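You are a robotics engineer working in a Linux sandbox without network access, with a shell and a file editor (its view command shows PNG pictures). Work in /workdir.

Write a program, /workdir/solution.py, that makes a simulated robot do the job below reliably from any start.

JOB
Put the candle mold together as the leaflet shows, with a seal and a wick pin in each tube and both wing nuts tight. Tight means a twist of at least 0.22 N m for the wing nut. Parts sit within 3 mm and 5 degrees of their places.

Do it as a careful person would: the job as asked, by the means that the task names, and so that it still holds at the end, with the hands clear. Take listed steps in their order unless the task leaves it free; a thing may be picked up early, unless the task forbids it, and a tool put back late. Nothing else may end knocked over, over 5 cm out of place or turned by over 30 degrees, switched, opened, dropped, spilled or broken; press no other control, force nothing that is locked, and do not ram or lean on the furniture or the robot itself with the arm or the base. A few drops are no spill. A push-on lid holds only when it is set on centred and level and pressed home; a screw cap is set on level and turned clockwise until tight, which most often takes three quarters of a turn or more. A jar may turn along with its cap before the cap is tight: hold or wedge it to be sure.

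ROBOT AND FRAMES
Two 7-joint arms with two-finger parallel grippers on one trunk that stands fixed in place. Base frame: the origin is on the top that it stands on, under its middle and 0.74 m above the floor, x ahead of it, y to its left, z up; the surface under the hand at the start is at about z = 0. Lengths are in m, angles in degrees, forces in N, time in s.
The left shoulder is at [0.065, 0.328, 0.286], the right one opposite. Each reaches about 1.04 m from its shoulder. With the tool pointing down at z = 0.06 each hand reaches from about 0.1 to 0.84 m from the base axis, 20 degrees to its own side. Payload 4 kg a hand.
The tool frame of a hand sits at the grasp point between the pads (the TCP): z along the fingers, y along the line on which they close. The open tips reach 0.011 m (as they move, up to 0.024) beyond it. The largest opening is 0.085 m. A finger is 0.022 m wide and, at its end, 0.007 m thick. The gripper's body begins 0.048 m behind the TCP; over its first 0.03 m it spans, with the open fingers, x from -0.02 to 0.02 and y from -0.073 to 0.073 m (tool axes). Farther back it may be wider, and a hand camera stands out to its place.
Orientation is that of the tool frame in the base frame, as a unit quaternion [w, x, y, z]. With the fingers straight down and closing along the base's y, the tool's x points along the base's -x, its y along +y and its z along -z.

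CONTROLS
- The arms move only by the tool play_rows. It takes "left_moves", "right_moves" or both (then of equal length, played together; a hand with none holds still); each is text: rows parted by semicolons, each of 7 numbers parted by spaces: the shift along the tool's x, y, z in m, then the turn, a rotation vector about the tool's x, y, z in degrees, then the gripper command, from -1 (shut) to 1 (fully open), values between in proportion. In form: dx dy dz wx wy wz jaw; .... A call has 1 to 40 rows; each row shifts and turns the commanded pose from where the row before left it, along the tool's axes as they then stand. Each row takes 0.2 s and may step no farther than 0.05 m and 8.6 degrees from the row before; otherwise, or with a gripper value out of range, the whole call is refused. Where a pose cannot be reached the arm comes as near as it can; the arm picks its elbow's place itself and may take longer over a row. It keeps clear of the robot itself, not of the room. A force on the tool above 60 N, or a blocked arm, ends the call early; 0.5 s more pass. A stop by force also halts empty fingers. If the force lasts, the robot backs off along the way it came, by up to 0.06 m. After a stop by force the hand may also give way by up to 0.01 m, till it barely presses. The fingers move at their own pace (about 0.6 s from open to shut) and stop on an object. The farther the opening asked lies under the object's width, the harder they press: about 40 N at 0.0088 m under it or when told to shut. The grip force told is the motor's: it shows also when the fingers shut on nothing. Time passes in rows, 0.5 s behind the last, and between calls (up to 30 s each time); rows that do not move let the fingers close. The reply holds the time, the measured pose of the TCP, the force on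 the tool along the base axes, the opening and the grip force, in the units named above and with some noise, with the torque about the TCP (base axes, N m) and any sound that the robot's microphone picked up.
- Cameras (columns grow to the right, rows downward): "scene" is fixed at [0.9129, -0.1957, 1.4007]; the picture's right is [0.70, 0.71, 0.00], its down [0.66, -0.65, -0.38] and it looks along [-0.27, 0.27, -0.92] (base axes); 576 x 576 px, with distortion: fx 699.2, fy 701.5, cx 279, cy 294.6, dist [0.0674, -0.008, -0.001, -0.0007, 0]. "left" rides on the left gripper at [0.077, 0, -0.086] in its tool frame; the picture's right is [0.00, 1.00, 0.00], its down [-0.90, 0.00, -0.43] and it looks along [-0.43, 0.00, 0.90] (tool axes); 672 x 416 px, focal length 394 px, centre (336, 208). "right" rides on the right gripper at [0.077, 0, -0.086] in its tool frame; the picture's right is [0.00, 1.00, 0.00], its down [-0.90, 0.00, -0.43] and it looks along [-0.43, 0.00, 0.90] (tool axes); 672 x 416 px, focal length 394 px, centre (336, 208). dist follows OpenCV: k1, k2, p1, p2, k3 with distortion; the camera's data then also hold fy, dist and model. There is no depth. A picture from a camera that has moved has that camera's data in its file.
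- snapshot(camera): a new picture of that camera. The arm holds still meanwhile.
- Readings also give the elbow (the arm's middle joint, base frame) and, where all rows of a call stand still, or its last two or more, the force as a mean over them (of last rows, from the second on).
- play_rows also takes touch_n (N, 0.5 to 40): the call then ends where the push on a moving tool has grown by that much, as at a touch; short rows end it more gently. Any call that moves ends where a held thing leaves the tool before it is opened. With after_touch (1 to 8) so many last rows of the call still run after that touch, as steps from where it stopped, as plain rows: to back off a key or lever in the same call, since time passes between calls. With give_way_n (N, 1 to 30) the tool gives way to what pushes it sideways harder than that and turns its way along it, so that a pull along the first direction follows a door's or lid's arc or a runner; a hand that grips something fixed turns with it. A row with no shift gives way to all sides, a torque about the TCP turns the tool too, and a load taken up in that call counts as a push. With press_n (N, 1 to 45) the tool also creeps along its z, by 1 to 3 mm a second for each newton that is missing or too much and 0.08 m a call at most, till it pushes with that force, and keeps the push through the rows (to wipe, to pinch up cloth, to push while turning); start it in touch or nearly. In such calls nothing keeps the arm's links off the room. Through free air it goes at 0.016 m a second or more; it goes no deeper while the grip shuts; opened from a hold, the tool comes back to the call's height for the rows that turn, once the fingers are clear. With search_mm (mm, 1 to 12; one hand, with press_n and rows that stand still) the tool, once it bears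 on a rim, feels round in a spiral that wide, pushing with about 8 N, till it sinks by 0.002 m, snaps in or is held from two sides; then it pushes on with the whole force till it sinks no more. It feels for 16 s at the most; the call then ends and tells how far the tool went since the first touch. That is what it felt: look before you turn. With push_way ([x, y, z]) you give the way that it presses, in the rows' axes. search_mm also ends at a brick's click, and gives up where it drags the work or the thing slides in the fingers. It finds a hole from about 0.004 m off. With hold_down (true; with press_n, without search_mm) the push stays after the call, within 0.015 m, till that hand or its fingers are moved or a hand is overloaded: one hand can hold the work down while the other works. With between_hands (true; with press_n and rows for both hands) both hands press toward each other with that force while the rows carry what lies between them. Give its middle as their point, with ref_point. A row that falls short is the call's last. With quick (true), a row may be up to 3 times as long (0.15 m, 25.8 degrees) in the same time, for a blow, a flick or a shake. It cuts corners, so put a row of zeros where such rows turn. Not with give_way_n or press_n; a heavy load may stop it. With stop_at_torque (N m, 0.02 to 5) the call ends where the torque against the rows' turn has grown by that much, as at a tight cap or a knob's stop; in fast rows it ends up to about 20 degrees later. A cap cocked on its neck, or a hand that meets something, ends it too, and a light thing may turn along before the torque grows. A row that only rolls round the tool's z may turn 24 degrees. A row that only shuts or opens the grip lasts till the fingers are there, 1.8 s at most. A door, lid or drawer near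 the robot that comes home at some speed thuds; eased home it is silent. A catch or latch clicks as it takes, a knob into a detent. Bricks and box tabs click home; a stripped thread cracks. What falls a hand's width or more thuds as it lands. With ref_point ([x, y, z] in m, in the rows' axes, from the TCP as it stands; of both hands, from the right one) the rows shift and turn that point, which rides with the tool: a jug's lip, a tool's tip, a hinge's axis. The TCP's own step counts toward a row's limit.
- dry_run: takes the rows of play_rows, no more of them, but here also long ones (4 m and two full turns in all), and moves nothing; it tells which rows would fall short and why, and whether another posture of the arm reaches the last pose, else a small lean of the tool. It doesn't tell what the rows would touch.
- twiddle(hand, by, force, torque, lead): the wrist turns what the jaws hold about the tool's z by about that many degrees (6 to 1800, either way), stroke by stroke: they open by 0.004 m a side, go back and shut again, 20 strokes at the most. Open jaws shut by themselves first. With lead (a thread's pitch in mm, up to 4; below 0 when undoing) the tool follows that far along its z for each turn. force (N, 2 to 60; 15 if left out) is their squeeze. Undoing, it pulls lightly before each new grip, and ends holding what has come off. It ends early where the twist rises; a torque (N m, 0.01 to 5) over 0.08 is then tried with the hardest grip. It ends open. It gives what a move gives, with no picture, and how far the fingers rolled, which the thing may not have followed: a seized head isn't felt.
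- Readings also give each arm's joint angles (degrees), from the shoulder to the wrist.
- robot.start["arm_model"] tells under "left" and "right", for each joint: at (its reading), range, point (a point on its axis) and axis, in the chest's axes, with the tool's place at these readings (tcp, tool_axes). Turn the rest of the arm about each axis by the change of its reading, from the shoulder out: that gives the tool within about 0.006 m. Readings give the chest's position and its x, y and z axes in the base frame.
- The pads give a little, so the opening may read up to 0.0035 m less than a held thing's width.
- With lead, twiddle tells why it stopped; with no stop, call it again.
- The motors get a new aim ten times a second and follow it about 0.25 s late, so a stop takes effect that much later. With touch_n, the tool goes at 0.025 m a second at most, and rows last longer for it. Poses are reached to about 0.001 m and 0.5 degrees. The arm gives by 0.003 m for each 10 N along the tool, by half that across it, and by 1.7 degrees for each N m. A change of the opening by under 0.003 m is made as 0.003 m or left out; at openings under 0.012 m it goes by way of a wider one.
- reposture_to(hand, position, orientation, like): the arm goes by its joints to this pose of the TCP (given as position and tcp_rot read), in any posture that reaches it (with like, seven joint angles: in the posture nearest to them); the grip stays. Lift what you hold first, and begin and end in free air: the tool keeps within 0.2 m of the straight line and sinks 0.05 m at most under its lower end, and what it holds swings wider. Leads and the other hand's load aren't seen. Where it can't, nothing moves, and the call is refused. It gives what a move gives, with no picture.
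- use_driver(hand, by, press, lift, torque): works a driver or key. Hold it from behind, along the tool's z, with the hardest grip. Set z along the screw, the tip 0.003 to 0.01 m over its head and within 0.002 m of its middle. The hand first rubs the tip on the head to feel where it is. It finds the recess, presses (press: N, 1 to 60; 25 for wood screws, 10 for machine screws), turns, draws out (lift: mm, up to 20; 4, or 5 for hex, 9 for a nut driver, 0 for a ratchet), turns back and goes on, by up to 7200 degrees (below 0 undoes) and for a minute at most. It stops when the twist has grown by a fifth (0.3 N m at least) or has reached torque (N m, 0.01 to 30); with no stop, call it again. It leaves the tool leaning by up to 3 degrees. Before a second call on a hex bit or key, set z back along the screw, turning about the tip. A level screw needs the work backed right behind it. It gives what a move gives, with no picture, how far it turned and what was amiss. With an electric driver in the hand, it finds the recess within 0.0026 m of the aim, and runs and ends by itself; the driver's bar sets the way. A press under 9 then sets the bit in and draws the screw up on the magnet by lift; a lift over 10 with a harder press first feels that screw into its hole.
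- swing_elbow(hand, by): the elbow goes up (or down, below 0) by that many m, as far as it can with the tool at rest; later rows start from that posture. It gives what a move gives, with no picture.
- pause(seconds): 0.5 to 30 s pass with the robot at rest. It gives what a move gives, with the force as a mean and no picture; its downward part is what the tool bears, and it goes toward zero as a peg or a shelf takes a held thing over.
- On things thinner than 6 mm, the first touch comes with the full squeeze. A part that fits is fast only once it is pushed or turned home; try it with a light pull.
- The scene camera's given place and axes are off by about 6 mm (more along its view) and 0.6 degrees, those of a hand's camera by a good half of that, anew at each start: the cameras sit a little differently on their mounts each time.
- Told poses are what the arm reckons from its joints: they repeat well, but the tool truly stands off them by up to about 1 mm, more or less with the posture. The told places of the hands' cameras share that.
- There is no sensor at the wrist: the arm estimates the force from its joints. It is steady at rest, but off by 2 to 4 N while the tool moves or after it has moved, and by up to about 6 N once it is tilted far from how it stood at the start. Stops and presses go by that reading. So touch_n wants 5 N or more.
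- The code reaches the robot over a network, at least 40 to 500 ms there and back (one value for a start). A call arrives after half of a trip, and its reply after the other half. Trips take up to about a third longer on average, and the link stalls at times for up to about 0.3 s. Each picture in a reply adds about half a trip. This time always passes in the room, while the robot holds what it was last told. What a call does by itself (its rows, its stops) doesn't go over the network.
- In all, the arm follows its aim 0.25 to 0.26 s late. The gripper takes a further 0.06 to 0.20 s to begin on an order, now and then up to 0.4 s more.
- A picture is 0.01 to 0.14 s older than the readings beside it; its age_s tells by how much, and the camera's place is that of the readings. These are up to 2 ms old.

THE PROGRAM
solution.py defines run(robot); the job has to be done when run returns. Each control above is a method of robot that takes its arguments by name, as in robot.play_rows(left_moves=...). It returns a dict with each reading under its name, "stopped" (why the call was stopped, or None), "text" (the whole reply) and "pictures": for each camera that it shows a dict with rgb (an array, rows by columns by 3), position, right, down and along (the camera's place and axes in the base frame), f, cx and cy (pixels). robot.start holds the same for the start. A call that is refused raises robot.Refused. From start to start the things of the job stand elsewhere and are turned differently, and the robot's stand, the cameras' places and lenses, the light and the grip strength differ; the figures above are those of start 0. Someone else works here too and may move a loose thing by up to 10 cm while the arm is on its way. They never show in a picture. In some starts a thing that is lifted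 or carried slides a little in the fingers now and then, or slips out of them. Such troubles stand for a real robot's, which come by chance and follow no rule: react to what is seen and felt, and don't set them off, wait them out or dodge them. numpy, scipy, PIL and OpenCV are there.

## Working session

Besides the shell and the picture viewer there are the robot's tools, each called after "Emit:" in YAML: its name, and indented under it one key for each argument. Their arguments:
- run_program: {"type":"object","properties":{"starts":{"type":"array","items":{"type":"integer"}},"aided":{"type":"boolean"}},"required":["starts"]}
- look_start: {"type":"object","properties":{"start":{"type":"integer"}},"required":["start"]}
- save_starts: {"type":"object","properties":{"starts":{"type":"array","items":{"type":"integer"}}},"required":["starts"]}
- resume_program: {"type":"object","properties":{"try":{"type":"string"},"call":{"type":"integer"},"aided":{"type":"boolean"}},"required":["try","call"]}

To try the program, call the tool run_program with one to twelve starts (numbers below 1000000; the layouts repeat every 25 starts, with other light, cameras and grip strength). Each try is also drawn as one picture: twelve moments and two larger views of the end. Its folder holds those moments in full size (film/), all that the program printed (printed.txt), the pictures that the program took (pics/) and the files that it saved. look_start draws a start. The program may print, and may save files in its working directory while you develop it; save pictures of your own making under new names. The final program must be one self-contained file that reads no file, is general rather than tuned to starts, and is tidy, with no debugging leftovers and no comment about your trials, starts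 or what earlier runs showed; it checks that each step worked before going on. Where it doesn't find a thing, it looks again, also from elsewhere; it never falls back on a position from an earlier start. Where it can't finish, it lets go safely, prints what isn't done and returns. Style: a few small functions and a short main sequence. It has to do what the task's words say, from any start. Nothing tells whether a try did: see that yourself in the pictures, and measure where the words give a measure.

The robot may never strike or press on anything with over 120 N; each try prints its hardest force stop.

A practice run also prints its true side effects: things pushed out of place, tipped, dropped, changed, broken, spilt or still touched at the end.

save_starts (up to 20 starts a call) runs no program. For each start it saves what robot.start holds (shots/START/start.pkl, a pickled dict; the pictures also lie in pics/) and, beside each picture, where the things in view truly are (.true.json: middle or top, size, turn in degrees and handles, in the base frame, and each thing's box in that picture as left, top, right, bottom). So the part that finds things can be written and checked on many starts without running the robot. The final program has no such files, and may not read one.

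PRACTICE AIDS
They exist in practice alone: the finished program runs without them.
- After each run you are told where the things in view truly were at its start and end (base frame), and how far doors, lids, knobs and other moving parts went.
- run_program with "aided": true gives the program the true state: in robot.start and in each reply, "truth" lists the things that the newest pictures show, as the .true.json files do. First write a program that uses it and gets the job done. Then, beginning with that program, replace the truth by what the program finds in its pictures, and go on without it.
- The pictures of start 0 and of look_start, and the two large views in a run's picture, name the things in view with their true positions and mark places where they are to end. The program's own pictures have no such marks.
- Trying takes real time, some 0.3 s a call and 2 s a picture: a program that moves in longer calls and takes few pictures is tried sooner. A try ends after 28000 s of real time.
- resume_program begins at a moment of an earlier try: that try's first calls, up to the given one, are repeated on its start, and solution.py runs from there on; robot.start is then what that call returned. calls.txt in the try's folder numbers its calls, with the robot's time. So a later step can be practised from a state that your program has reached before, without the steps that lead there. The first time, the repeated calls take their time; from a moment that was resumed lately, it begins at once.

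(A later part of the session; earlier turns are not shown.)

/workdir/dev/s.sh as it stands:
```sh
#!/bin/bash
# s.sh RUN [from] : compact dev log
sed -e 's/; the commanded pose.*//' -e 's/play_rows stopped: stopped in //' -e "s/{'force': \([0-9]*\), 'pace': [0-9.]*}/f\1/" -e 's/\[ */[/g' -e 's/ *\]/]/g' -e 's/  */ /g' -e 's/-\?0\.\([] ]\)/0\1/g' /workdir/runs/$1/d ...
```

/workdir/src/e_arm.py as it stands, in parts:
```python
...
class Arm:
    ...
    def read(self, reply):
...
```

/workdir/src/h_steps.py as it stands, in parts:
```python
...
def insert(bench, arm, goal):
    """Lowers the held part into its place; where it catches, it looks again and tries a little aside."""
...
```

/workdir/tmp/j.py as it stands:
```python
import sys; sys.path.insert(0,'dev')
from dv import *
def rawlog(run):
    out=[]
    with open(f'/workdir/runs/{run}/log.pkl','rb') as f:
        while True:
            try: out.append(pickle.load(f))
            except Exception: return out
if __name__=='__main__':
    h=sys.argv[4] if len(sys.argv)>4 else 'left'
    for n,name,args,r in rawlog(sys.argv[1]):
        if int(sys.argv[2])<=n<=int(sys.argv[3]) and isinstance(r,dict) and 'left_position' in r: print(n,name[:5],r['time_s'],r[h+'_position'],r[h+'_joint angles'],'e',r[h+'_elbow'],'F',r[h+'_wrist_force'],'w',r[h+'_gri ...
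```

Emit:
run_program:
  starts: [117,122,102,104,105,107,108,110]

```text
start 117: the program ran to its end; ended at 1863 s after 971 calls; force stops 0; side effects: none; picture: runs/038_start117/film.png
truly, at the start (base frame, m): mold tube middle [0.116, -0.173, 0.05], turned -48.0 degrees; rubber seal middle [0.397, -0.114, 0.018], turned 43.0 degrees; wick pin middle [0.347, -0.058, 0.077], turned 43.0 degrees; mold tube middle [0.258, -0.061, 0.059], turned 179.0 degrees; rubber seal middle [0.3, -0.223, 0.018], turned 16.0 degrees; wick pin middle [0.289, -0.115, 0.077], turned 43.0 degrees; mold tube middle [0.791, 0.44, 0.05], turned -103.0 degrees; rubber seal middle [0.745, 0.241, 0.018], turned 99.0 degrees; wick pin middle [0.66, 0.236, 0.077], turned 43.0 degrees; mold tube middle [0.583, 0.484, 0.02], turned 41.0 degrees; rubber seal middle [0.689, 0.432, 0.018], turned 90.0 degrees; wick pin middle [0.717, 0.291, 0.077], turned 43.0 degrees; pouring pan middle [0.544, 0.044, 0.025], turned 43.0 degrees; fiber washer middle [0.264, -0.184, 0.021], turned 43.0 degrees; fiber washer middle [0.789, 0.309, 0.021], turned 43.0 degrees; wing nut middle [0.342, -0.134, 0.015], turned 79.0 degrees
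truly, at the end (base frame, m): mold tube middle [0.402, 0.068, 0.076], turned 34.0 degrees; wick pin middle [0.446, 0.107, 0.091], turned 61.0 degrees; mold tube middle [0.445, 0.108, 0.076], turned 155.0 degrees; rubber seal middle [0.445, 0.108, 0.032], turned 88.0 degrees; wick pin middle [0.401, 0.067, 0.091], turned 70.0 degrees; mold tube middle [0.487, 0.147, 0.076], turned -95.0 degrees; wick pin middle [0.486, 0.15, 0.091], turned 26.0 degrees; mold tube middle [0.53, 0.188, 0.076], turned 129.0 degrees; rubber seal middle [0.487, 0.147, 0.032], turned 86.0 degrees; wick pin middle [0.531, 0.188, 0.091], turned 27.0 degrees; pouring pan middle [0.466, 0.128, 0.134], turned 43.0 degrees; fiber washer middle [0.365, 0.033, 0.132], turned 136.0 degrees; fiber washer middle [0.567, 0.222, 0.132], turned 85.0 degrees; wing nut middle [0.365, 0.033, 0.145], turned -110.0 degrees; wing nut middle [0.566, 0.222, 0.145], turned 103.0 degrees
The mold is together and both wing nuts are tight.

start 122: the program ran to its end; ended at 2210 s after 1109 calls; force stops 0; side effects: none; picture: runs/038_start122/film.png
truly, at the start (base frame, m): mold tube middle [0.313, -0.039, 0.059], turned -74.0 degrees; rubber seal middle [0.418, -0.155, 0.018], turned -120.0 degrees; wick pin middle [0.358, -0.079, 0.077], turned 48.0 degrees; mold tube middle [0.242, -0.103, 0.059], turned -4.0 degrees; rubber seal middle [0.345, -0.179, 0.018], turned 168.0 degrees; mold tube middle [0.691, 0.051, 0.05], turned -170.0 degrees; rubber seal middle [0.567, 0.374, 0.018], turned -103.0 degrees; wick pin middle [0.645, 0.241, 0.077], turned 48.0 degrees; mold tube middle [0.789, 0.234, 0.059], turned -140.0 degrees; rubber seal middle [0.702, 0.477, 0.009],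 turned -92.0 degrees; wick pin middle [0.697, 0.3, 0.077], turned 48.0 degrees; pouring pan middle [0.545, 0.04, 0.025], turned 48.0 degrees; fiber washer middle [0.286, -0.211, 0.021], turned 48.0 degrees; fiber washer middle [0.767, 0.324, 0.021], turned 48.0 degrees; wing nut middle [0.17, -0.16, 0.014], turned -4.0 degrees; wing nut middle [0.865, 0.319, 0.007], turned 132.0 degrees
truly, at the end (base frame, m): mold tube middle [0.441, 0.094, 0.076], turned -84.0 degrees; rubber seal middle [0.442, 0.094, 0.032], turned -43.0 degrees; wick pin middle [0.442, 0.092, 0.091], turned 74.0 degrees; mold tube middle [0.403, 0.051, 0.076], turned 87.0 degrees; wick pin middle [0.481, 0.136, 0.091], turned 79.0 degrees; mold tube middle [0.48, 0.137, 0.076], turned -136.0 degrees; wick pin middle [0.405, 0.051, 0.091], turned 22.0 degrees; mold tube middle [0.519, 0.181, 0.076], turned -115.0 degrees; wick pin middle [0.517, 0.182, 0.091], turned 32.0 degrees; pouring pan middle [0.46, 0.116, 0.134], turned 48.0 degrees; fiber washer middle [0.368, 0.013, 0.132], turned -1.0 degrees; fiber washer middle [0.552, 0.219, 0.132], turned 86.0 degrees; wing nut middle [0.552, 0.219, 0.145], turned -78.0 degrees; wing nut middle [0.368, 0.013, 0.145], turned -105.0 degrees
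Trying again: the left arm was stopped: stopped in row 4 (left hand): the held thing left the tool; the commanded pose is now the measured one.
Trying again: the left arm was stopped: stopped in row 1 (left hand): the held thing left the tool; the commanded pose is now the measured one.
Trying again: the left arm was stopped: stopped in row 1 (left hand): the held thing left the tool; the commanded pose is now the measured one.
The mold is together and both wing nuts are tight.

start 102: the program ran to its end; ended at 2040 s after 942 calls; force stops 0; side effects: none; picture: runs/038_start102/film.png
truly, at the start (base frame, m): mold tube middle [0.134, -0.066, 0.059], turned -69.0 degrees; rubber seal middle [0.344, -0.177, 0.018], turned 78.0 degrees; wick pin middle [0.343, -0.087, 0.077], turned 34.0 degrees; mold tube middle [0.203, -0.322, 0.05], turned -42.0 degrees; rubber seal middle [0.294, -0.248, 0.018], turned 81.0 degrees; wick pin middle [0.277, -0.134, 0.077], turned 34.0 degrees; mold tube middle [0.659, 0.215, 0.059], turned 70.0 degrees; rubber seal middle [0.752, 0.33, 0.018], turned -118.0 degrees; wick pin middle [0.697, 0.156, 0.077], turned 34.0 degrees; mold tube middle [0.66, 0.312, 0.059], turned -114.0 degrees; rubber seal middle [0.74, 0.012, 0.009], turned 26.0 degrees; wick pin middle [0.761, 0.201, 0.077], turned 34.0 degrees; pouring pan middle [0.577, -0.016, 0.025], turned -144.0 degrees; fiber washer middle [0.242, -0.199, 0.021], turned 34.0 degrees; fiber washer middle [0.836, 0.208, 0.021], turned 34.0 degrees; wing nut middle [0.121, -0.189, 0.007], turned -130.0 degrees
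truly, at the end (base frame, m): mold tube middle [0.513, 0.094, 0.076], turned 9.0 degrees; wick pin middle [0.418, 0.028, 0.091], turned 49.0 degrees; mold tube middle [0.561, 0.128, 0.076], turned 80.0 degrees; wick pin middle [0.465, 0.061, 0.091], turned 63.0 degrees; mold tube middle [0.417, 0.03, 0.076], turned 67.0 degrees; wick pin middle [0.515, 0.096, 0.091], turned 20.0 degrees; mold tube middle [0.464, 0.062, 0.076], turned -121.0 degrees; wick pin middle [0.562, 0.127, 0.091], turned 8.0 degrees; pouring pan middle [0.489, 0.079, 0.134], turned -146.0 degrees; fiber washer middle [0.602, 0.156, 0.132], turned 79.0 degrees; wing nut middle [0.374, 0.001, 0.145], turned 78.0 degrees; wing nut middle [0.602, 0.156, 0.145], turned -75.0 degrees
Trying again: the left arm was stopped: stopped in row 4 (left hand): the held thing left the tool; the commanded pose is now the measured one.
The mold is together and both wing nuts are tight.

start 104: the program ran to its end; ended at 2000 s after 1016 calls; force stops 0; side effects: none; picture: runs/038_start104/film.png
truly, at the start (base frame, m): mold tube middle [0.271, -0.342, 0.019], turned 175.0 degrees; rubber seal middle [0.377, -0.152, 0.018], turned 9.0 degrees; wick pin middle [0.346, -0.089, 0.077], turned 36.0 degrees; mold tube middle [0.197, -0.041, 0.059], turned -30.0 degrees; rubber seal middle [0.324, -0.197, 0.018], turned 36.0 degrees; wick pin middle [0.281, -0.138, 0.077], turned 36.0 degrees; mold tube middle [0.64, 0.415, 0.05], turned -35.0 degrees; rubber seal middle [0.848, 0.289, 0.014], turned 173.0 degrees; wick pin middle [0.693, 0.164, 0.077], turned 36.0 degrees; mold tube middle [0.713, 0.346, 0.059], turned 175.0 degrees; rubber seal middle [0.697, -0.043, 0.009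], turned -86.0 degrees; wick pin middle [0.756, 0.211, 0.077], turned 36.0 degrees; pouring pan middle [0.554, -0.012, 0.025], turned 36.0 degrees; fiber washer middle [0.248, -0.203, 0.021], turned 36.0 degrees; fiber washer middle [0.831, 0.22, 0.021], turned 36.0 degrees; wing nut middle [0.183, -0.192, 0.009], turned -166.0 degrees
truly, at the end (base frame, m): mold tube middle [0.557, 0.132, 0.076], turned -94.0 degrees; wick pin middle [0.419, 0.029, 0.091], turned 53.0 degrees; mold tube middle [0.417, 0.029, 0.076], turned 14.0 degrees; wick pin middle [0.465, 0.064, 0.091], turned 64.0 degrees; mold tube middle [0.511, 0.098, 0.076], turned -53.0 degrees; rubber seal middle [0.558, 0.132, 0.032], turned -144.0 degrees; wick pin middle [0.512, 0.098, 0.091], turned 36.0 degrees; mold tube middle [0.464, 0.064, 0.076], turned -173.0 degrees; rubber seal middle [0.511, 0.097, 0.032], turned -57.0 degrees; wick pin middle [0.558, 0.131, 0.091], turned 23.0 degrees; pouring pan middle [0.487, 0.082, 0.134], turned 36.0 degrees; fiber washer middle [0.375, 0.001, 0.132], turned 129.0 degrees; fiber washer middle [0.598, 0.162, 0.132], turned 81.0 degrees; wing nut middle [0.599, 0.162, 0.145], turned -78.0 degrees; wing nut middle [0.375, 0.0, 0.145], turned -107.0 degrees
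The mold is together and both wing nuts are tight.

start 105: the program ran to its end; ended at 1903 s after 958 calls; force stops 0; side effects: none; picture: runs/038_start105/film.png
truly, at the start (base frame, m): mold tube middle [0.114, -0.173, 0.019], turned -44.0 degrees; rubber seal middle [0.262, -0.085, 0.018], turned -17.0 degrees; wick pin middle [0.363, -0.069, 0.077], turned 46.0 degrees; mold tube middle [0.33, -0.172, 0.059], turned 58.0 degrees; rubber seal middle [0.264, 0.019, 0.018], turned -135.0 degrees; wick pin middle [0.307, -0.129, 0.077], turned 46.0 degrees; mold tube middle [0.826, 0.378, 0.05], turned 169.0 degrees; rubber seal middle [0.606, -0.059, 0.009], turned 101.0 degrees; wick pin middle [0.661, 0.241, 0.077], turned 46.0 degrees; mold tube middle [0.651, 0.419, 0.059], turned 70.0 degrees; rubber seal middle [0.864, 0.317, 0.014], turned -164.0 degrees; wick pin middle [0.715, 0.297, 0.077], turned 46.0 degrees; pouring pan middle [0.554, 0.043, 0.025], turned 46.0 degrees; fiber washer middle [0.286, -0.199, 0.021], turned 46.0 degrees; fiber washer middle [0.787, 0.319, 0.021], turned 46.0 degrees; wing nut middle [0.193, -0.058, 0.015], turned -74.0 degrees
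truly, at the end (base frame, m): mold tube middle [0.533, 0.185, 0.076], turned 38.0 degrees; wick pin middle [0.494, 0.144, 0.091], turned 74.0 degrees; mold tube middle [0.412, 0.06, 0.076], turned 116.0 degrees; wick pin middle [0.413, 0.06, 0.091], turned 61.0 degrees; mold tube middle [0.492, 0.143, 0.076], turned -173.0 degrees; wick pin middle [0.45, 0.1, 0.091], turned 34.0 degrees; mold tube middle [0.452, 0.101, 0.076], turned 55.0 degrees; wick pin middle [0.534, 0.184, 0.091], turned 47.0 degrees; pouring pan middle [0.472, 0.124, 0.134], turned 46.0 degrees; fiber washer middle [0.375, 0.024, 0.132], turned -8.0 degrees; fiber washer middle [0.567, 0.222, 0.132], turned 96.0 degrees; wing nut middle [0.376, 0.023, 0.145], turned -104.0 degrees; wing nut middle [0.568, 0.222, 0.145], turned -75.0 degrees
Trying again: the seal is not where it was.
The mold is together and both wing nuts are tight.

start 107: the program ran to its end; ended at 2015 s after 940 calls; force stops 0; side effects: none; picture: runs/038_start107/film.png
truly, at the start (base frame, m): mold tube middle [0.237, -0.027, 0.059], turned 34.0 degrees; rubber seal middle [0.225, -0.268, 0.018], turned -135.0 degrees; wick pin middle [0.286, -0.096, 0.077], turned 34.0 degrees; mold tube middle [0.059, -0.227, 0.05], turned -7.0 degrees; rubber seal middle [0.339, -0.194, 0.018], turned 111.0 degrees; wick pin middle [0.219, -0.143, 0.077], turned 34.0 degrees; mold tube middle [0.66, 0.353, 0.059], turned 38.0 degrees; rubber seal middle [0.761, 0.114, 0.018], turned 13.0 degrees; wick pin middle [0.642, 0.145, 0.077], turned 34.0 degrees; mold tube middle [0.775, 0.351, 0.05], turned -39.0 degrees; rubber seal middle [0.702, -0.026, 0.009], turned 20.0 degrees; wick pin middle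 [0.706, 0.189, 0.077], turned 34.0 degrees; pouring pan middle [0.496, -0.027, 0.025], turned 34.0 degrees; fiber washer middle [0.184, -0.207, 0.021], turned 34.0 degrees; fiber washer middle [0.781, 0.196, 0.021], turned 34.0 degrees; wing nut middle [0.052, -0.127, 0.007], turned 41.0 degrees
truly, at the end (base frame, m): mold tube middle [0.36, 0.02, 0.076], turned 79.0 degrees; wick pin middle [0.41, 0.051, 0.091], turned 50.0 degrees; mold tube middle [0.505, 0.117, 0.076], turned -67.0 degrees; wick pin middle [0.362, 0.018, 0.091], turned 63.0 degrees; mold tube middle [0.408, 0.053, 0.076], turned 48.0 degrees; wick pin middle [0.458, 0.084, 0.091], turned 21.0 degrees; mold tube middle [0.456, 0.085, 0.076], turned -20.0 degrees; wick pin middle [0.505, 0.115, 0.091], turned 20.0 degrees; pouring pan middle [0.433, 0.069, 0.134], turned 34.0 degrees; fiber washer middle [0.318, -0.008, 0.132], turned -38.0 degrees; fiber washer middle [0.547, 0.146, 0.132], turned 74.0 degrees; wing nut middle [0.318, -0.008, 0.145], turned -119.0 degrees; wing nut middle [0.547, 0.146, 0.145], turned -83.0 degrees
The mold is together and both wing nuts are tight.

start 108: the program ran to its end; ended at 2226 s after 1021 calls; force stops 0; side effects: none; picture: runs/038_start108/film.png
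truly, at the start (base frame, m): mold tube middle [0.227, -0.044, 0.059], turned 38.0 degrees; rubber seal middle [0.293, -0.166, 0.018], turned 61.0 degrees; wick pin middle [0.281, -0.11, 0.077], turned 38.0 degrees; mold tube middle [0.132, -0.121, 0.059], turned -20.0 degrees; rubber seal middle [0.065, -0.24, 0.009], turned 34.0 degrees; wick pin middle [0.218, -0.162, 0.077], turned 38.0 degrees; mold tube middle [0.551, -0.127, 0.019], turned -145.0 degrees; rubber seal middle [0.791, 0.268, 0.009], turned -134.0 degrees; wick pin middle [0.618, 0.156, 0.077], turned 38.0 degrees; mold tube middle [0.7, 0.014, 0.05], turned -171.0 degrees; rubber seal middle [0.664, 0.117, 0.018], turned 108.0 degrees; wick pin middle [0.679, 0.205, 0.077], turned 38.0 degrees; pouring pan middle [0.486, -0.025, 0.025], turned 38.0 degrees; fiber washer middle [0.188, -0.228, 0.021], turned 38.0 degrees; fiber washer middle [0.753, 0.217, 0.021], turned 38.0 degrees; wing nut middle [0.154, -0.026, 0.015], turned -37.0 degrees
truly, at the end (base frame, m): mold tube middle [0.393, 0.046, 0.076], turned 92.0 degrees; rubber seal middle [0.346, 0.01, 0.032], turned 96.0 degrees; wick pin middle [0.346, 0.009, 0.091], turned 54.0 degrees; mold tube middle [0.346, 0.011, 0.076], turned -37.0 degrees; wick pin middle [0.486, 0.119, 0.091], turned 83.0 degrees; mold tube middle [0.483, 0.118, 0.076], turned -58.0 degrees; rubber seal middle [0.438, 0.082, 0.032], turned -164.0 degrees; wick pin middle [0.44, 0.081, 0.091], turned 22.0 degrees; mold tube middle [0.438, 0.082, 0.076], turned -136.0 degrees; rubber seal middle [0.393, 0.046, 0.032], turned 122.0 degrees; wick pin middle [0.395, 0.046, 0.091], turned 7.0 degrees; pouring pan middle [0.415, 0.066, 0.134], turned 38.0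 degrees; fiber washer middle [0.306, -0.02, 0.132], turned 143.0 degrees; fiber washer middle [0.523, 0.15, 0.132], turned 85.0 degrees; wing nut middle [0.306, -0.021, 0.145], turned -117.0 degrees; wing nut middle [0.523, 0.15, 0.145], turned -88.0 degrees
Trying again: the fingers did not get hold of the wing nut.
The mold is together and both wing nuts are tight.

start 110: the program ran to its end; ended at 2015 s after 1032 calls; force stops 0; side effects: none; picture: runs/038_start110/film.png
truly, at the start (base frame, m): mold tube middle [0.245, -0.051, 0.059], turned -174.0 degrees; rubber seal middle [0.163, -0.149, 0.018], turned -99.0 degrees; wick pin middle [0.364, -0.114, 0.077], turned 53.0 degrees; mold tube middle [0.265, -0.148, 0.059], turned 117.0 degrees; rubber seal middle [0.34, -0.323, 0.018], turned 88.0 degrees; wick pin middle [0.316, -0.181, 0.077], turned 53.0 degrees; mold tube middle [0.694, 0.384, 0.059], turned 102.0 degrees; rubber seal middle [0.572, 0.426, 0.018], turned -122.0 degrees; wick pin middle [0.621, 0.23, 0.077], turned 53.0 degrees; mold tube middle [0.795, 0.373, 0.05], turned 53.0 degrees; rubber seal middle [0.64, 0.465, 0.013], turned 107.0 degrees; wick pin middle [0.668, 0.293, 0.077], turned 53.0 degrees; pouring pan middle [0.563, -0.028, 0.02], turned -125.0 degrees; fiber washer middle [0.304, -0.253, 0.021], turned 53.0 degrees; fiber washer middle [0.736, 0.323, 0.021], turned 53.0 degrees; wing nut middle [0.163, -0.228, 0.007], turned 45.0 degrees
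truly, at the end (base frame, m): mold tube middle [0.466, 0.113, 0.076], turned -83.0 degrees; rubber seal middle [0.466, 0.113, 0.032], turned -12.0 degrees; wick pin middle [0.467, 0.111, 0.091], turned 84.0 degrees; mold tube middle [0.396, 0.019, 0.076], turned -166.0 degrees; rubber seal middle [0.397, 0.019, 0.032], turned 54.0 degrees; wick pin middle [0.502, 0.159, 0.091], turned 98.0 degrees; mold tube middle [0.431, 0.066, 0.076], turned 7.0 degrees; rubber seal middle [0.431, 0.066, 0.032], turned -113.0 degrees; wick pin middle [0.396, 0.018, 0.091], turned 24.0 degrees; mold tube middle [0.5, 0.159, 0.076], turned 80.0 degrees; wick pin middle [0.432, 0.065, 0.091], turned 25.0 degrees; pouring pan middle [0.449, 0.089, 0.134], turned -127.0 degrees; fiber washer middle [0.365, -0.021, 0.132], turned -20.0 degrees; fiber washer middle [0.531, 0.2, 0.132], turned 113.0 degrees; wing nut middle [0.531, 0.199, 0.145], turned -81.0 degrees; wing nut middle [0.365, -0.021, 0.145], turned -112.0 degrees
Trying again: the washer is not in the fingers as it was.
Trying again: the wing nut is not where it was.
The mold is together and both wing nuts are tight.
```

```bash
cd /workdir; for r in runs/038_*; do r=${r#runs/}; echo "== $r"; dev/s.sh $r | grep -B3 "TROUBLE\|SHORT" | grep -v "^--" | cut -c1-170 | head -40; dev/s.sh $r | grep "screw_tight" | cut -c1-150; done
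```

```text
== 038_start102
#250 563s inspect n1 [0.73] 0.08 moved d [0 0 0] r [0.1 0.1 0] 
#252 567s grasp width 12.8 tool err d [0.3 0.1 0.2] r [-0.2 -0.2 0.4]
 #253 row 4 (left hand): the held thing left the tool
#253 569s install TROUBLE the left arm was stopped: stopped in row 4 (left hand): the held thing left the tool
#257 581s feel {} above 3.7 xy [0.4 -0.2] F [0.9 -0.1 5.] 
#258 583s feel {} above 3.5 xy [0.5 0.2] F [0.7 1. 8.1] 
#258 583s set_down TROUBLE something is in the left hand's way
#821 1813s screw_tight None p [602.1 156.6 172.] tilt 180.0>-0 yaw -70.8 w 3.8 F [-0.2 0.7 2.2] T [-0.18, 0.01, -0.15]
#837 1844s screw_tight None p [374.2 0.1 171.4] tilt 179.4>-61 yaw -99.2 w 3.8 F [0.5 0.2 1.] T [-0.19, -0.03, 0.01]
#860 1884s screw_tight None p [601.7 157.9 170.9] tilt 179.6>70 yaw 103.4 w 4.5 F [0.2 -0.6 1.7] T [-0.12, 0.04, 0.31]
#882 1927s screw_tight None p [374.6 1.5 171.9] tilt 179.7>64 yaw 74.1 w 5.8 F [0.4 -0.1 0] T [-0.25, -0.06, 0.35]
== 038_start104
#32 80s calibrate left n5 base p [486.6 80.3 8.5] tilt 0.0>0 yaw 35.9 corr d [-1.6 -3.4 -5.] r [0 0.1 -0.1]
#53 108s travel SHORT d [16.4 -12.1 0.5] r [-0.1 -0.1 -2.7] [58.0, 10.0, -41.9, 99.2, 7.1, 73.5, 97.8]
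#92 182s recognise 33 views: seal 4 wick pin 4 tube 4 pan 1 washer 2 wing nut 2
#92 182s ===== 1 install seal
#92 182s choose s0/d3.8 seal direct l e6.5 (3.6/16 3.5/16) a7 lean 7>7 roll -19>46 at [0.324 -0.198 0.017]
#93 206s travel SHORT d [3.9 -1.6 1.] r [-0.1 -0.1 -0.4] [-50.0, 26.3, 63.4, 62.9, -24.0, 103.4, 20.3]
#872 1766s screw_tight None p [375.4 0 170] tilt 179.9>128 yaw -103.8 w 4.1 F [-1.1 -0.2 0.2] T [0.18, -0.17, 0.02]
#888 1794s screw_tight None p [599. 161.6 170.2] tilt 179.8>-81 yaw -72.0 w 4.1 F [0.9 0.1 -1.2] T [-0.08, 0.13, 0.17]
#910 1826s screw_tight None p [375.3 -0.2 170.4] tilt 179.6>-126 yaw 72.0 w 4.1 F [0.2 -0.6 -1.2] T [-0.05, 0.1, 0.35]
#934 1865s screw_tight None p [599.5 161.4 170.5] tilt 179.7>168 yaw 102.3 w 4.1 F [-0.4 -0.4 0.2] T [-0.08, 0.05, 0.03]
== 038_start105
#106 222s ===== 3 install seal
#106 222s choose s0/d3.8 seal direct l e7.3 (3.7/16 3.6/16) a0 lean 0>0 roll -26>39 at [0.263 -0.085 0.018]
#110 230s inspect n2 [1.0, 1.0] 1.00 moved d [-0.3 -0.1 0] r [0 0 -1.1] 
#113 238s inspect TROUBLE the seal is not where it was
#113 238s grasp TROUBLE the seal is not where it was
#113 238s install TROUBLE the seal is not where it was
#820 1658s screw_tight None p [376.2 23.2 171.7] tilt 179.5>-152 yaw -124.9 w 12.9 F [-0.2 1.1 1.2] T [0.05, -0.08, 0.62]
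#837 1692s screw_tight None p [567.4 222.4 170.7] tilt 179.7>-22 yaw -96.5 w 13.2 F [0.5 -1.5 1.] T [0.2, 0.07, 0.63]
#861 1734s screw_tight None p [376.1 24.4 170.2] tilt 179.9>116 yaw 52.1 w 13.5 F [-0.7 -1. 0.8] T [0.22, -0.19, 0.63]
#885 1778s screw_tight None p [567.6 222.3 170.8] tilt 179.7>-139 yaw 81.4 w 13.5 F [-1.3 2. 0.2] T [-0.07, -0.05, 0.64]
== 038_start107
#783 1701s screw_tight None p [318.2 -7.7 171.1] tilt 179.9>-147 yaw -114.0 w 4.0 F [2.6 1.7 0.3] T [-0.48, 0.46, -0.36]
#800 1736s screw_tight None p [546.7 146.9 171.2] tilt 179.9>140 yaw -79.2 w 4.0 F [2.8 2.5 1.] T [-0.3, 0.43, -0.12]
#825 1783s screw_tight None p [318.6 -7.2 171.] tilt 179.7>-33 yaw 61.2 w 4.0 F [2.3 1. -0.1] T [-0.39, 0.31, -0.2]
#850 1833s screw_tight None p [546.5 146.5 171.] tilt 179.6>67 yaw 97.1 w 4.0 F [1.7 3.3 0.4] T [-0.71, 0.22, -0.06]
== 038_start108
#551 1200s choose s6/d1.3 wing nut DOWN30 l e3.2 (3.1/16 2.6/16) a83 lean 15>53 roll 90>71 at [0.619 0.317 0.016]
#556 1214s inspect n1 [0.66] 0.66 moved d [-0.2 -0.2 0.4] r [0.1 -0.3 3.8] 
#559 1221s feel f6 above 6.4 xy [2.6 -0.1] F [0 1. 0.6] touch
#561 1224s grasp TROUBLE the fingers did not get hold of the wing nut
#561 1224s install TROUBLE the fingers did not get hold of the wing nut
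#874 1933s screw_tight None p [306.2 -21.3 170.5] tilt 179.8>-102 yaw -113.3 w 4.0 F [0.8 1. -0.4] T [-0.06, 0.22, -0.61]
#891 1968s screw_tight None p [523.1 149.7 171.4] tilt 179.9>-43 yaw -85.2 w 4.0 F [0.3 0 -0.6] T [0.01, 0.07, -0.57]
#914 2010s screw_tight None p [306.7 -20.6 172.] tilt 179.8>31 yaw 62.5 w 4.0 F [0.7 0.4 0.5] T [0.27, 0.11, -0.39]
#939 2060s screw_tight None p [523.3 150.4 171.2] tilt 179.9>-134 yaw 91.6 w 4.0 F [1.4 1. -0.3] T [0.21, 0.44, -0.27]
== 038_start110
#470 903s check_load [0.65, 0.61, 0.67] w 23.9 grip d [1.3 0 -1.8] r [0 0.2 0] 
#470 903s offset_of_mold [0.4 0.3 0] 0.51
#474 910s feel f6 above 12.6 xy [0.2 0.1] F [-1. -1.8 0.6] touch
#478 914s check_load TROUBLE the washer is not in the fingers as it was
#478 914s insert TROUBLE the washer is not in the fingers as it was
#478 914s install TROUBLE the washer is not in the fingers as it was
#482 920s travel SHORT d [17.5 38.5 172.6] r [2.4 2.3 8.6] [66.4, 67.1, 4.4, 11.9, 0.1, 117.6, 15.0]
#483 920s set_down TROUBLE something is in the left hand's way
#739 1458s feel f6 above 0.6 xy [0.3 -0.1] F [-1.6 0.9 0.5] 
#741 1460s set_down 
#748 1470s inspect n2 [0.24, 0.92] 0.92 moved d [-3.8 -5.6 0] r [0 0 176.5] 
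#751 1479s inspect TROUBLE the wing nut is not where it was
#751 1479s grasp TROUBLE the wing nut is not where it was
#751 1479s install TROUBLE the wing nut is not where it was
#878 1736s screw_tight None p [364.9 -20.4 172.] tilt 179.7>-22 yaw -97.3 w 4.0 F [-1.1 -1.1 3.3] T [0.24, -0.46, 0.14]
#924 1833s screw_tight None p [531.2 198.7 171.9] tilt 180.0>-0 yaw -70.8 w 4.0 F [-1.7 0.9 2.2] T [0.06, -0.44, -0.07]
#947 1870s screw_tight None p [365.1 -20 171.6] tilt 179.9>-63 yaw 54.8 w 9.3 F [-3.1 0.5 -1.5] T [-0.04, -0.61, 0.47]
#970 1912s screw_tight None p [530.6 200.2 171.2] tilt 179.8>41 yaw 81.2 w 11.2 F [-2.2 -0.7 -0.2] T [0.23, -0.34, 0.54]
== 038_start117
#19 60s travel SHORT d [-3.9 -1.5 -3.8] r [0.2 0.1 0.1] [7.8, 36.7, -35.1, 78.2, 21.4, 71.8, -16.9]
#802 1568s screw_tight None p [365. 33.7 171.1] tilt 179.7>14 yaw -99.2 w 4.0 F [-0.7 -0.7 -0.9] T [-0.09, -0.13, -0.2]
#819 1600s screw_tight None p [566.4 221.8 170.4] tilt 179.9>55 yaw -70.0 w 4.0 F [-1.8 -0.4 0.2] T [0.13, -0.36, -0.27]
#844 1641s screw_tight None p [364.8 32.8 171.2] tilt 179.7>-82 yaw 69.8 w 4.0 F [-0.4 0.4 -1.6] T [-0.09, -0.11, -0.13]
#869 1686s screw_tight None p [566.1 222.1 171.2] tilt 179.7>78 yaw 103.2 w 4.0 F [-0.9 1.6 -1.9] T [-0.15, -0.14, -0.03]
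== 038_start122
#111 235s inspect n1 [0.95] 0.96 moved d [0.1 0.2 0] r [0 0 -1.8] 
#114 240s grasp width 32.0 tool err d [-0.5 -0.6 -0.1] r [0 0 0.4]
 #115 row 4 (left hand): the held thing left the tool
#115 241s install TROUBLE the left arm was stopped: stopped in row 4 (left hand): the held thing left the tool
#178 357s inspect n2 [1.0, 1.0] 1.00 moved d [-0.2 0 0] r [0 0 -0.5] 
#181 366s inspect n1 [1.0] 1.00 moved d [0.4 0.2 0] r [0 0 0] 
 #183 row 1 (left hand): the held thing left the tool
#183 370s grasp TROUBLE the left arm was stopped: stopped in row 1 (left hand): the held thing left the tool
#183 370s install TROUBLE the left arm was stopped: stopped in row 1 (left hand): the held thing left the tool
#228 453s inspect n2 [1.0, 1.0] 1.00 moved d [0.1 -0.2 0] r [0 0 0.1] 
#232 465s inspect n1 [1.0] 1.00 moved d [-0.1 0.5 0] r [0 0 -0.4] 
 #234 row 1 (left hand): the held thing left the tool
#234 469s grasp TROUBLE the left arm was stopped: stopped in row 1 (left hand): the held thing left the tool
#234 469s install TROUBLE the left arm was stopped: stopped in row 1 (left hand): the held thing left the tool
#939 1900s screw_tight None p [552.3 220.1 170.5] tilt 179.7>146 yaw -68.9 w 3.9 F [0.2 -0.9 0] T [0.62, -0.12, 0.14]
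#958 1937s screw_tight None p [368.7 13.9 171.1] tilt 179.8>39 yaw -101.1 w 3.9 F [-1.3 -1.1 0.3] T [0.52, -0.47, -0.15]
#982 1978s screw_tight None p [552.4 218.7 170.2] tilt 179.8>-84 yaw 101.9 w 3.9 F [-1.7 -0.8 0.2] T [0.44, -0.26, 0.18]
#1007 2024s screw_tight None p [368.7 13.7 171.] tilt 179.7>101 yaw 74.6 w 3.9 F [-0.4 -0.7 -0.2] T [0.34, -0.29, -0.17]
```

View /workdir/runs/038_start122/film.png

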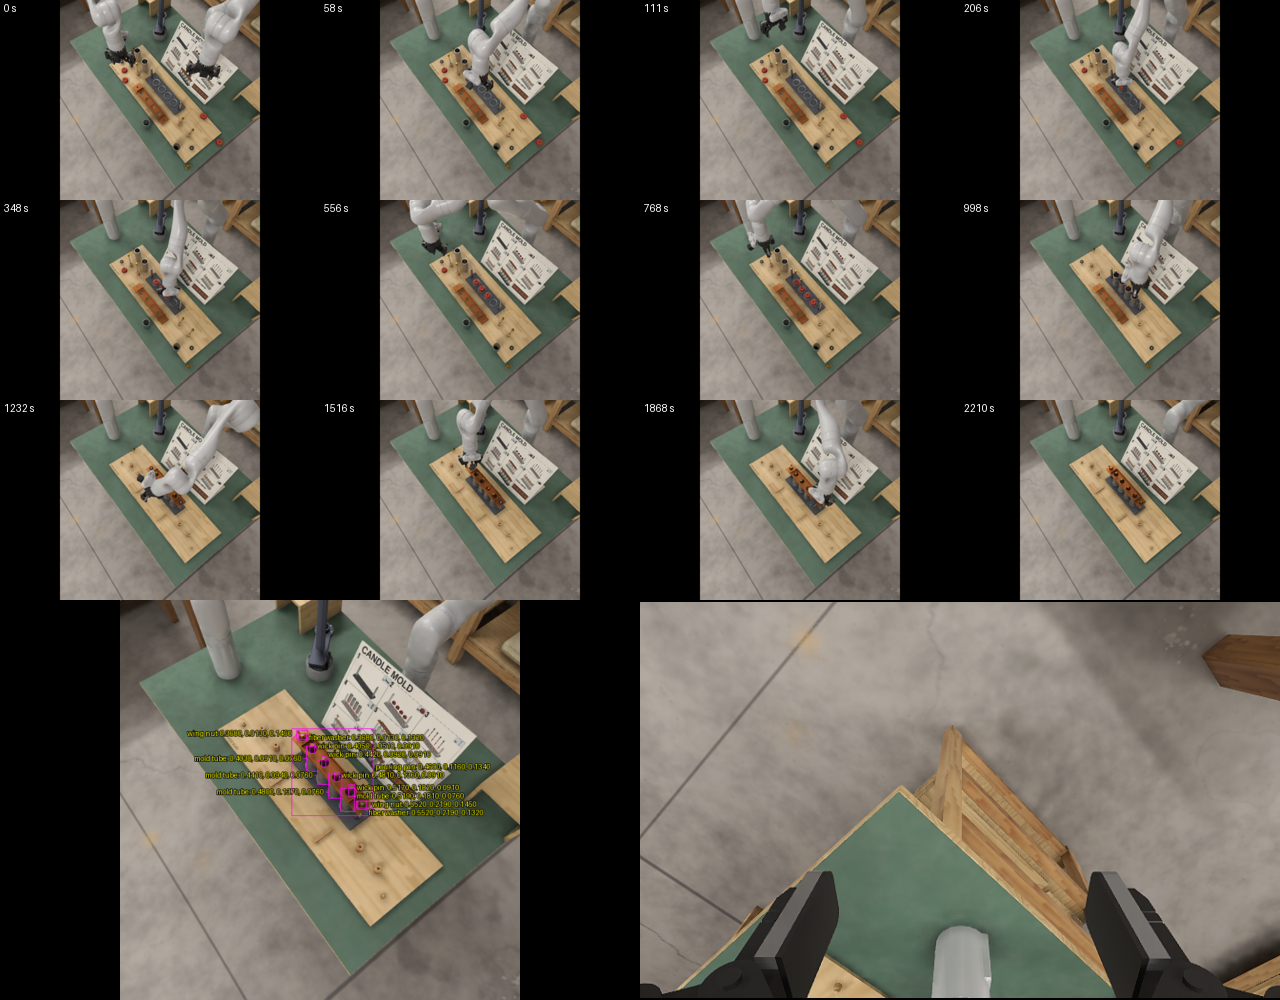

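```bash
cd /workdir && dev/s.sh 038_start122 | sed -n '1,/===== 6/p' | cut -c1-160; for r in runs/038_*; do r=${r#runs/}; echo $r $(dev/s.sh $r | sed -n '1,/===== 5/p' | grep "grasp width" | awk '{print $5}'); done
```

```text
#30 76s calibrate left n5 base p [460 116.4 9.3] tilt 0.0>0 yaw 47.9 corr d [0.1 -1.7 4.6] r [0.3 0.2 0]
#58 111s calibrate left n19 base p [459.9 116.3 9.] tilt 0.0>0 yaw 48.1 corr d [0.5 -2.4 5.2] r [0.2 0.1 -0.2]
#58 111s calibrate right n5 base p [459.6 115.8 8.7] tilt 0.0>0 yaw 48.0 corr d [-0.1 -2. -7.] r [0.4 -0.2 -0.1]
#58 111s recognise 19 views: seal 4 wick pin 4 tube 4 pan 1 washer 2 wing nut 2
#58 111s ===== 1 install seal
#58 111s choose s0/d3.8 seal direct l e6.6 (3.7/16 3.4/16) a7 lean 8>7 roll -0>57 at [0.566 0.374 0.018]
#63 140s inspect n2 [0.93, 0.93] 0.93 moved d [0.1 0.1 0] r [0 0 0.5] 
#66 149s inspect n1 [0.96] 0.97 moved d [0 -0.1 0] r [0 0 -0.4] 
#68 153s grasp width 32.0 tool err d [0.1 0.4 0.2] r [0.4 0.1 0]
#71 158s check_load [0.92, 0.93, 0.94] w 32.4 grip d [0.1 -0.6 0.4] r [0 0 0] 
#73 164s check_load [0.89, 0.89, 0.91] w 32.4 grip d [0.1 0 -0.1] r [0 0 0] 
#73 164s offset_of_mold [-0.2 -0.2 0] 0.77
#77 171s feel f6 above 1.7 xy [0.8 -0.5] F [-1.8 0.4 4.5] 
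#80 173s fit_in_place seal n1 0.89 d [0.6 -0.3 1.2] 
#80 173s ===== 2 install seal
#80 173s choose s0/d3.8 seal direct l e7.3 (3.8/16 3.6/16) a0 lean 0>0 roll -4>50 at [0.418 -0.155 0.018]
#85 181s inspect n2 [0.99, 0.99] 0.99 moved d [-0.2 -0.3 0] r [0 0 -0.1] 
#88 190s inspect n1 [0.96] 0.96 moved d [0 0.1 0] r [0 0 -0.9] 
#91 195s grasp width 32.9 tool err d [0 -0.5 -0.1] r [0.4 -0.1 0]
#94 200s check_load [0.8, 0.73, 0.74] w 32.9 grip d [-0.7 0 2.5] r [-0.1 0.2 0] 
#96 206s check_load [0.88, 0.86, 0.86] w 32.9 grip d [1.7 0.2 -1.8] r [0 0 0] 
#96 206s offset_of_mold [-0.4 -0.1 0] 0.43
#100 212s feel f6 above 4.2 xy [0.4 -0.5] F [-2.3 -0.3 0.7] touch
#103 215s fit_in_place seal n1 0.82 d [0 -0.9 3.4] 
#103 215s ===== 3 install seal
#103 215s choose s0/d3.8 seal direct l e7.2 (3.6/16 3.6/16) a0 lean 0>0 roll 34>43 at [0.702 0.476 0.009]
#108 225s inspect n2 [0.96, 0.95] 0.97 moved d [0.1 0.1 0] r [0 0 -0.6] 
#111 235s inspect n1 [0.95] 0.96 moved d [0.1 0.2 0] r [0 0 -1.8] 
#114 240s grasp width 32.0 tool err d [-0.5 -0.6 -0.1] r [0 0 0.4]
 #115 row 4 (left hand): the held thing left the tool
#115 241s install TROUBLE the left arm was stopped: stopped in row 4 (left hand): the held thing left the tool
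#121 247s back_off 
#125 254s fit_in_place seal n2 0.13 NONE
#154 294s follow_base 0.83 d [-0.1 0 0] r [0 0 0]
#154 294s recognise 14 views: seal 2 wick pin 4 tube 4 pan 1 washer 2 wing nut 2
#158 317s inspect n2 [0.92, 0.91] 0.91 moved d [-0.1 0 0] r [0 0 0.8] 
#161 325s inspect n1 [0.91] 0.95 moved d [-0.1 -0.1 0] r [0 0 -1.2] 
#164 330s grasp width 32.4 tool err d [0.1 0.3 0.1] r [-0.2 -0.2 0.1]
#167 336s check_load [0.83, 0.82, 0.82] w 32.4 grip d [0.2 -0.1 0.9] r [0 0 0] 
#169 342s check_load [0.9, 0.9, 0.9] w 32.4 grip d [0.4 0 -0.4] r [0 0 0] 
#169 342s offset_of_mold [-0.3 -0.2 0] 0.77
#171 347s feel f6 above 1.5 xy [0.6 0.1] F [-1.1 -1.8 2.5] touch
#174 349s fit_in_place seal n1 0.83 d [0.9 -0.4 1.2] 
#174 349s ===== 4 install seal
#174 349s choose s0/d3.8 seal direct l e6.1 (3.1/16 3.5/16) a7 lean 8>7 roll -117>36 at [0.346 -0.179 0.018]
#178 357s inspect n2 [1.0, 1.0] 1.00 moved d [-0.2 0 0] r [0 0 -0.5] 
#181 366s inspect n1 [1.0] 1.00 moved d [0.4 0.2 0] r [0 0 0] 
 #183 row 1 (left hand): the held thing left the tool
#183 370s grasp TROUBLE the left arm was stopped: stopped in row 1 (left hand): the held thing left the tool
#183 370s install TROUBLE the left arm was stopped: stopped in row 1 (left hand): the held thing left the tool
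 #184 row 1 (left hand): the held thing left the tool
#189 377s back_off 
#194 387s fit_in_place seal n2 0.14 NONE
#223 428s follow_base 0.77 d [0 0 0] r [0 0 0]
#223 428s recognise 14 views: seal 1 wick pin 4 tube 4 pan 1 washer 2 wing nut 2
#228 453s inspect n2 [1.0, 1.0] 1.00 moved d [0.1 -0.2 0] r [0 0 0.1] 
#232 465s inspect n1 [1.0] 1.00 moved d [-0.1 0.5 0] r [0 0 -0.4] 
 #234 row 1 (left hand): the held thing left the tool
#234 469s grasp TROUBLE the left arm was stopped: stopped in row 1 (left hand): the held thing left the tool
#234 469s install TROUBLE the left arm was stopped: stopped in row 1 (left hand): the held thing left the tool
 #235 row 1 (left hand): the held thing left the tool
#240 476s back_off 
#245 486s fit_in_place seal n2 0.15 NONE
#274 526s follow_base 0.77 d [-0.2 0 0] r [0 0 0]
#274 526s recognise 14 views: seal 1 wick pin 4 tube 4 pan 1 washer 2 wing nut 2
#279 553s inspect n2 [0.97, 0.98] 0.97 moved d [-0.2 -0.1 0] r [0 0 -0.1] 
#282 562s inspect n1 [1.0] 1.00 moved d [0.2 0.4 0] r [0 0 -1.1] 
#285 567s grasp width 32.4 tool err d [-0.1 -0.1 0.4] r [-0.1 -0.2 -0.1]
#289 576s check_load [0.88, 0.87, 0.88] w 32.4 grip d [0.1 0 0.1] r [0.1 0.1 0] 
#291 583s check_load [0.93, 0.93, 0.92] w 32.4 grip d [0 0 -0.1] r [0 0.2 0] 
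#291 583s offset_of_mold [0.2 -0.2 0] 0.81
#295 589s feel f6 above 4.8 xy [0.8 -0.3] F [0.3 -0.7 2.] touch
#298 592s fit_in_place seal n1 0.90 d [0.4 -0.8 2.6] 
#298 592s ===== 5 press_home seal
#302 604s feel {'pace': 0.002} above 8.9 xy [0.3 -0.3] F [-1. 0.1 0.1] touch
#303 611s rub 3.0 z 63.9>62.9 xy [0.5 0.1] F [-4.4 0.7 12.] None
#306 614s fit_in_place seal n1 0.83 d [0.7 -0.8 0.1] 
#306 614s ===== 6 press_home seal
038_start102 33.3 33.3 33.3 32.6
038_start104 33.7 33.2 33.2 33.2
038_start105 32.3 32.7 33.3 33.3
038_start107 32.8 32.8 32.8 33.1
038_start108 32.8 32.8 32.8 32.8
038_start110 33.2 32.5 33.5 33.2
038_start117 33.1 32.4 32.9 33.1
038_start122 32.0 32.9 32.0 32.4 32.4
```

```bash
cd /workdir && cat tmp/ph.py | head -20; cat > tmp/tq.py <<'E'
import sys; sys.path.insert(0,'dev'); sys.path.insert(0,'tmp')
from ph import *
import re
for run in sys.argv[1:]:
    T=open(f'runs/{run}/dev.txt').read(); L={n:(name,a,r) for n,name,a,r in rawlog(run)}
    print(run)
    for m in re.finditer(r'#(\d+) \S+ +screw_tight',T):
        n=int(m[1]); out=''
        for k in range(n-3,n+2):
            name,a,r=L[k]
            if name!='play_rows': continue
            h='left' if 'left_moves' in a else 'right'
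            out+=' | %s w%.1f Tz %.2f %s'%('turn' if 'stop_at_torque' in a else 'move',r[h+'_gripper_width']*1000,r[h+'_torque'][2],'STOP' if r['stopped'] else '')
        print('  ',n,out)
E
python tmp/tq.py $(ls runs | grep ^038)
```

```text
import sys; sys.path.insert(0,'dev'); sys.path.insert(0,'tmp')
from dv import *
from j import rawlog
def things(r):
    tr=r.get('truth') if isinstance(r,dict) else None
    return tr['things'] if isinstance(tr,dict) else tr or []
def near(r,name,p,d=.03):
    return [(tuple(np.round((np.array(t['centre'])-[p[0],p[1],0])*1000).astype(int).tolist()),t['tilt']) for t in things(r) if t['name']==name and apart(t['centre'],p)<d]
if __name__=='__main__':
  for run in sys.argv[1:]:
    L=rawlog(run)
    for i,(n,name,a,r) in enumerate(L):
        if a.get('touch_n',0)>=25 and isinstance(r,dict):
            h='left' if 'left_moves' in a else 'right'; p=r[h+'_position']
            print(run[4:],n,'z %.1f'%(p[2]*1000),r[h+'_wrist_force'],near(L[i-1][3],'rubber seal',p),near(r,'rubber seal',p),near(L[i+1][3],'rubber seal',p),[l for l in r['text'].split('\n') if 'sound' in l or 'hardest' in l], (r['stopped'] or '')[30:90])
038_start102
   821  | move w19.8 Tz -0.17  | move w3.8 Tz -0.20  | turn w3.8 Tz -0.19 STOP | turn w3.8 Tz -0.15 STOP | move w19.8 Tz -0.10 
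   837  | move w19.8 Tz -0.17  | move w3.8 Tz -0.17  | turn w3.8 Tz -0.12 STOP | turn w3.8 Tz 0.01 STOP | move w19.8 Tz -0.04 
   860  | move w42.9 Tz -0.18  | move w3.8 Tz -0.24  | turn w3.8 Tz -0.15 STOP | turn w4.5 Tz 0.31 STOP | move w19.8 Tz -0.17 
   882  | move w42.9 Tz -0.19  | move w3.8 Tz -0.31  | turn w3.8 Tz -0.07 STOP | turn w5.8 Tz 0.35 STOP | move w19.8 Tz -0.07 
038_start104
   872  | move w20.1 Tz 0.07  | move w4.1 Tz 0.18  | turn w4.1 Tz -0.15 STOP | turn w4.1 Tz 0.02 STOP | move w20.1 Tz 0.17 
   888  | move w20.1 Tz 0.08  | move w4.1 Tz 0.08  | turn w4.1 Tz 0.13 STOP | turn w4.1 Tz 0.17 STOP | move w20.1 Tz 0.19 
   910  | move w42.8 Tz 0.21  | move w4.1 Tz 0.35  | turn w4.1 Tz 0.10 STOP | turn w4.1 Tz 0.35 STOP | move w20.1 Tz 0.24 
   934  | move w42.8 Tz 0.14  | move w4.1 Tz 0.16  | turn w4.1 Tz -0.13 STOP | turn w4.1 Tz 0.03 STOP | move w20.1 Tz 0.21 
038_start105
   820  | move w20.1 Tz 0.08  | move w4.0 Tz 0.08  | turn w6.9 Tz 0.44 STOP | turn w12.9 Tz 0.62  | move w22.8 Tz 0.10 
   837  | move w19.5 Tz 0.12  | move w4.0 Tz 0.10  | turn w7.3 Tz 0.53 STOP | turn w13.2 Tz 0.63  | move w23.1 Tz 0.07 
   861  | move w42.9 Tz 0.04  | move w4.0 Tz -0.12  | turn w5.9 Tz 0.38 STOP | turn w13.5 Tz 0.63  | move w23.8 Tz 0.09 
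   885  | move w42.9 Tz 0.03  | move w4.0 Tz 0.04  | turn w5.9 Tz 0.49 STOP | turn w13.5 Tz 0.64  | move w23.8 Tz 0.01 
038_start107
   783  | move w20.2 Tz 0.08  | move w4.0 Tz 0.07  | turn w4.0 Tz -0.24 STOP | turn w4.0 Tz -0.36 STOP | move w20.2 Tz -0.12 
   800  | move w20.2 Tz 0.01  | move w4.0 Tz 0.00  | turn w4.0 Tz -0.33 STOP | turn w4.0 Tz -0.12 STOP | move w20.2 Tz 0.07 
   825  | move w42.8 Tz -0.07  | move w4.0 Tz 0.12  | turn w4.3 Tz -0.60 STOP | turn w4.0 Tz -0.20 STOP | move w20.2 Tz -0.02 
   850  | move w42.8 Tz -0.06  | move w4.0 Tz -0.01  | turn w4.0 Tz -0.38 STOP | turn w4.0 Tz -0.06 STOP | move w20.2 Tz 0.01 
038_start108
   874  | move w20.0 Tz -0.34  | move w4.0 Tz -0.34  | turn w4.0 Tz -0.54 STOP | turn w4.0 Tz -0.61 STOP | move w20.0 Tz -0.34 
   891  | move w20.0 Tz -0.23  | move w4.0 Tz -0.27  | turn w4.0 Tz -0.60 STOP | turn w4.0 Tz -0.57 STOP | move w20.0 Tz -0.37 
   914  | move w42.9 Tz -0.33  | move w4.0 Tz -0.51  | turn w4.5 Tz -0.78 STOP | turn w4.0 Tz -0.39 STOP | move w20.0 Tz -0.39 
   939  | move w42.9 Tz -0.33  | move w4.0 Tz -0.35  | turn w4.0 Tz -0.68 STOP | turn w4.0 Tz -0.27 STOP | move w20.0 Tz -0.52 
038_start110
   878  | move w20.1 Tz -0.10  | move w4.0 Tz -0.13  | turn w4.0 Tz -0.07 STOP | turn w4.0 Tz 0.14 STOP | move w20.1 Tz 0.16 
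   924  | move w42.8 Tz 0.04  | move w4.0 Tz 0.02  | turn w4.0 Tz -0.17 STOP | turn w4.0 Tz -0.07 STOP | move w20.1 Tz 0.08 
   947  | move w42.8 Tz 0.09  | move w4.0 Tz 0.07  | turn w4.3 Tz 0.22 STOP | turn w9.3 Tz 0.47 STOP | move w20.1 Tz -0.21 
   970  | move w42.8 Tz 0.02  | move w4.0 Tz 0.08  | turn w4.7 Tz 0.45 STOP | turn w11.2 Tz 0.54  | move w20.8 Tz 0.18 
038_start117
   802  | move w19.9 Tz 0.05  | move w4.0 Tz 0.02  | turn w4.0 Tz -0.09 STOP | turn w4.0 Tz -0.20 STOP | move w19.9 Tz 0.04 
   819  | move w19.9 Tz 0.10  | move w4.0 Tz 0.06  | turn w4.0 Tz -0.28 STOP | turn w4.0 Tz -0.27 STOP | move w19.9 Tz 0.01 
   844  | move w42.8 Tz 0.01  | move w4.0 Tz 0.23  | turn w4.0 Tz -0.14 STOP | turn w4.0 Tz -0.13 STOP | move w19.9 Tz -0.01 
   869  | move w42.8 Tz 0.08  | move w4.0 Tz 0.17  | turn w4.0 Tz -0.24 STOP | turn w4.0 Tz -0.03 STOP | move w19.9 Tz 0.08 
038_start122
   939  | move w20.0 Tz -0.01  | move w3.9 Tz -0.09  | turn w3.9 Tz -0.22 STOP | turn w3.9 Tz 0.14 STOP | move w20.0 Tz -0.02 
   958  | move w20.0 Tz 0.00  | move w3.9 Tz -0.02  | turn w3.9 Tz -0.23 STOP | turn w3.9 Tz -0.15 STOP | move w20.0 Tz -0.01 
   982  | move w42.8 Tz -0.15  | move w3.9 Tz 0.24  | turn w3.9 Tz -0.16 STOP | turn w3.9 Tz 0.18 STOP | move w20.0 Tz 0.02 
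   1007  | move w42.8 Tz -0.09  | move w3.9 Tz 0.25  | turn w3.9 Tz -0.44 STOP | turn w3.9 Tz -0.17 STOP | move w20.0 Tz 0.05 
```

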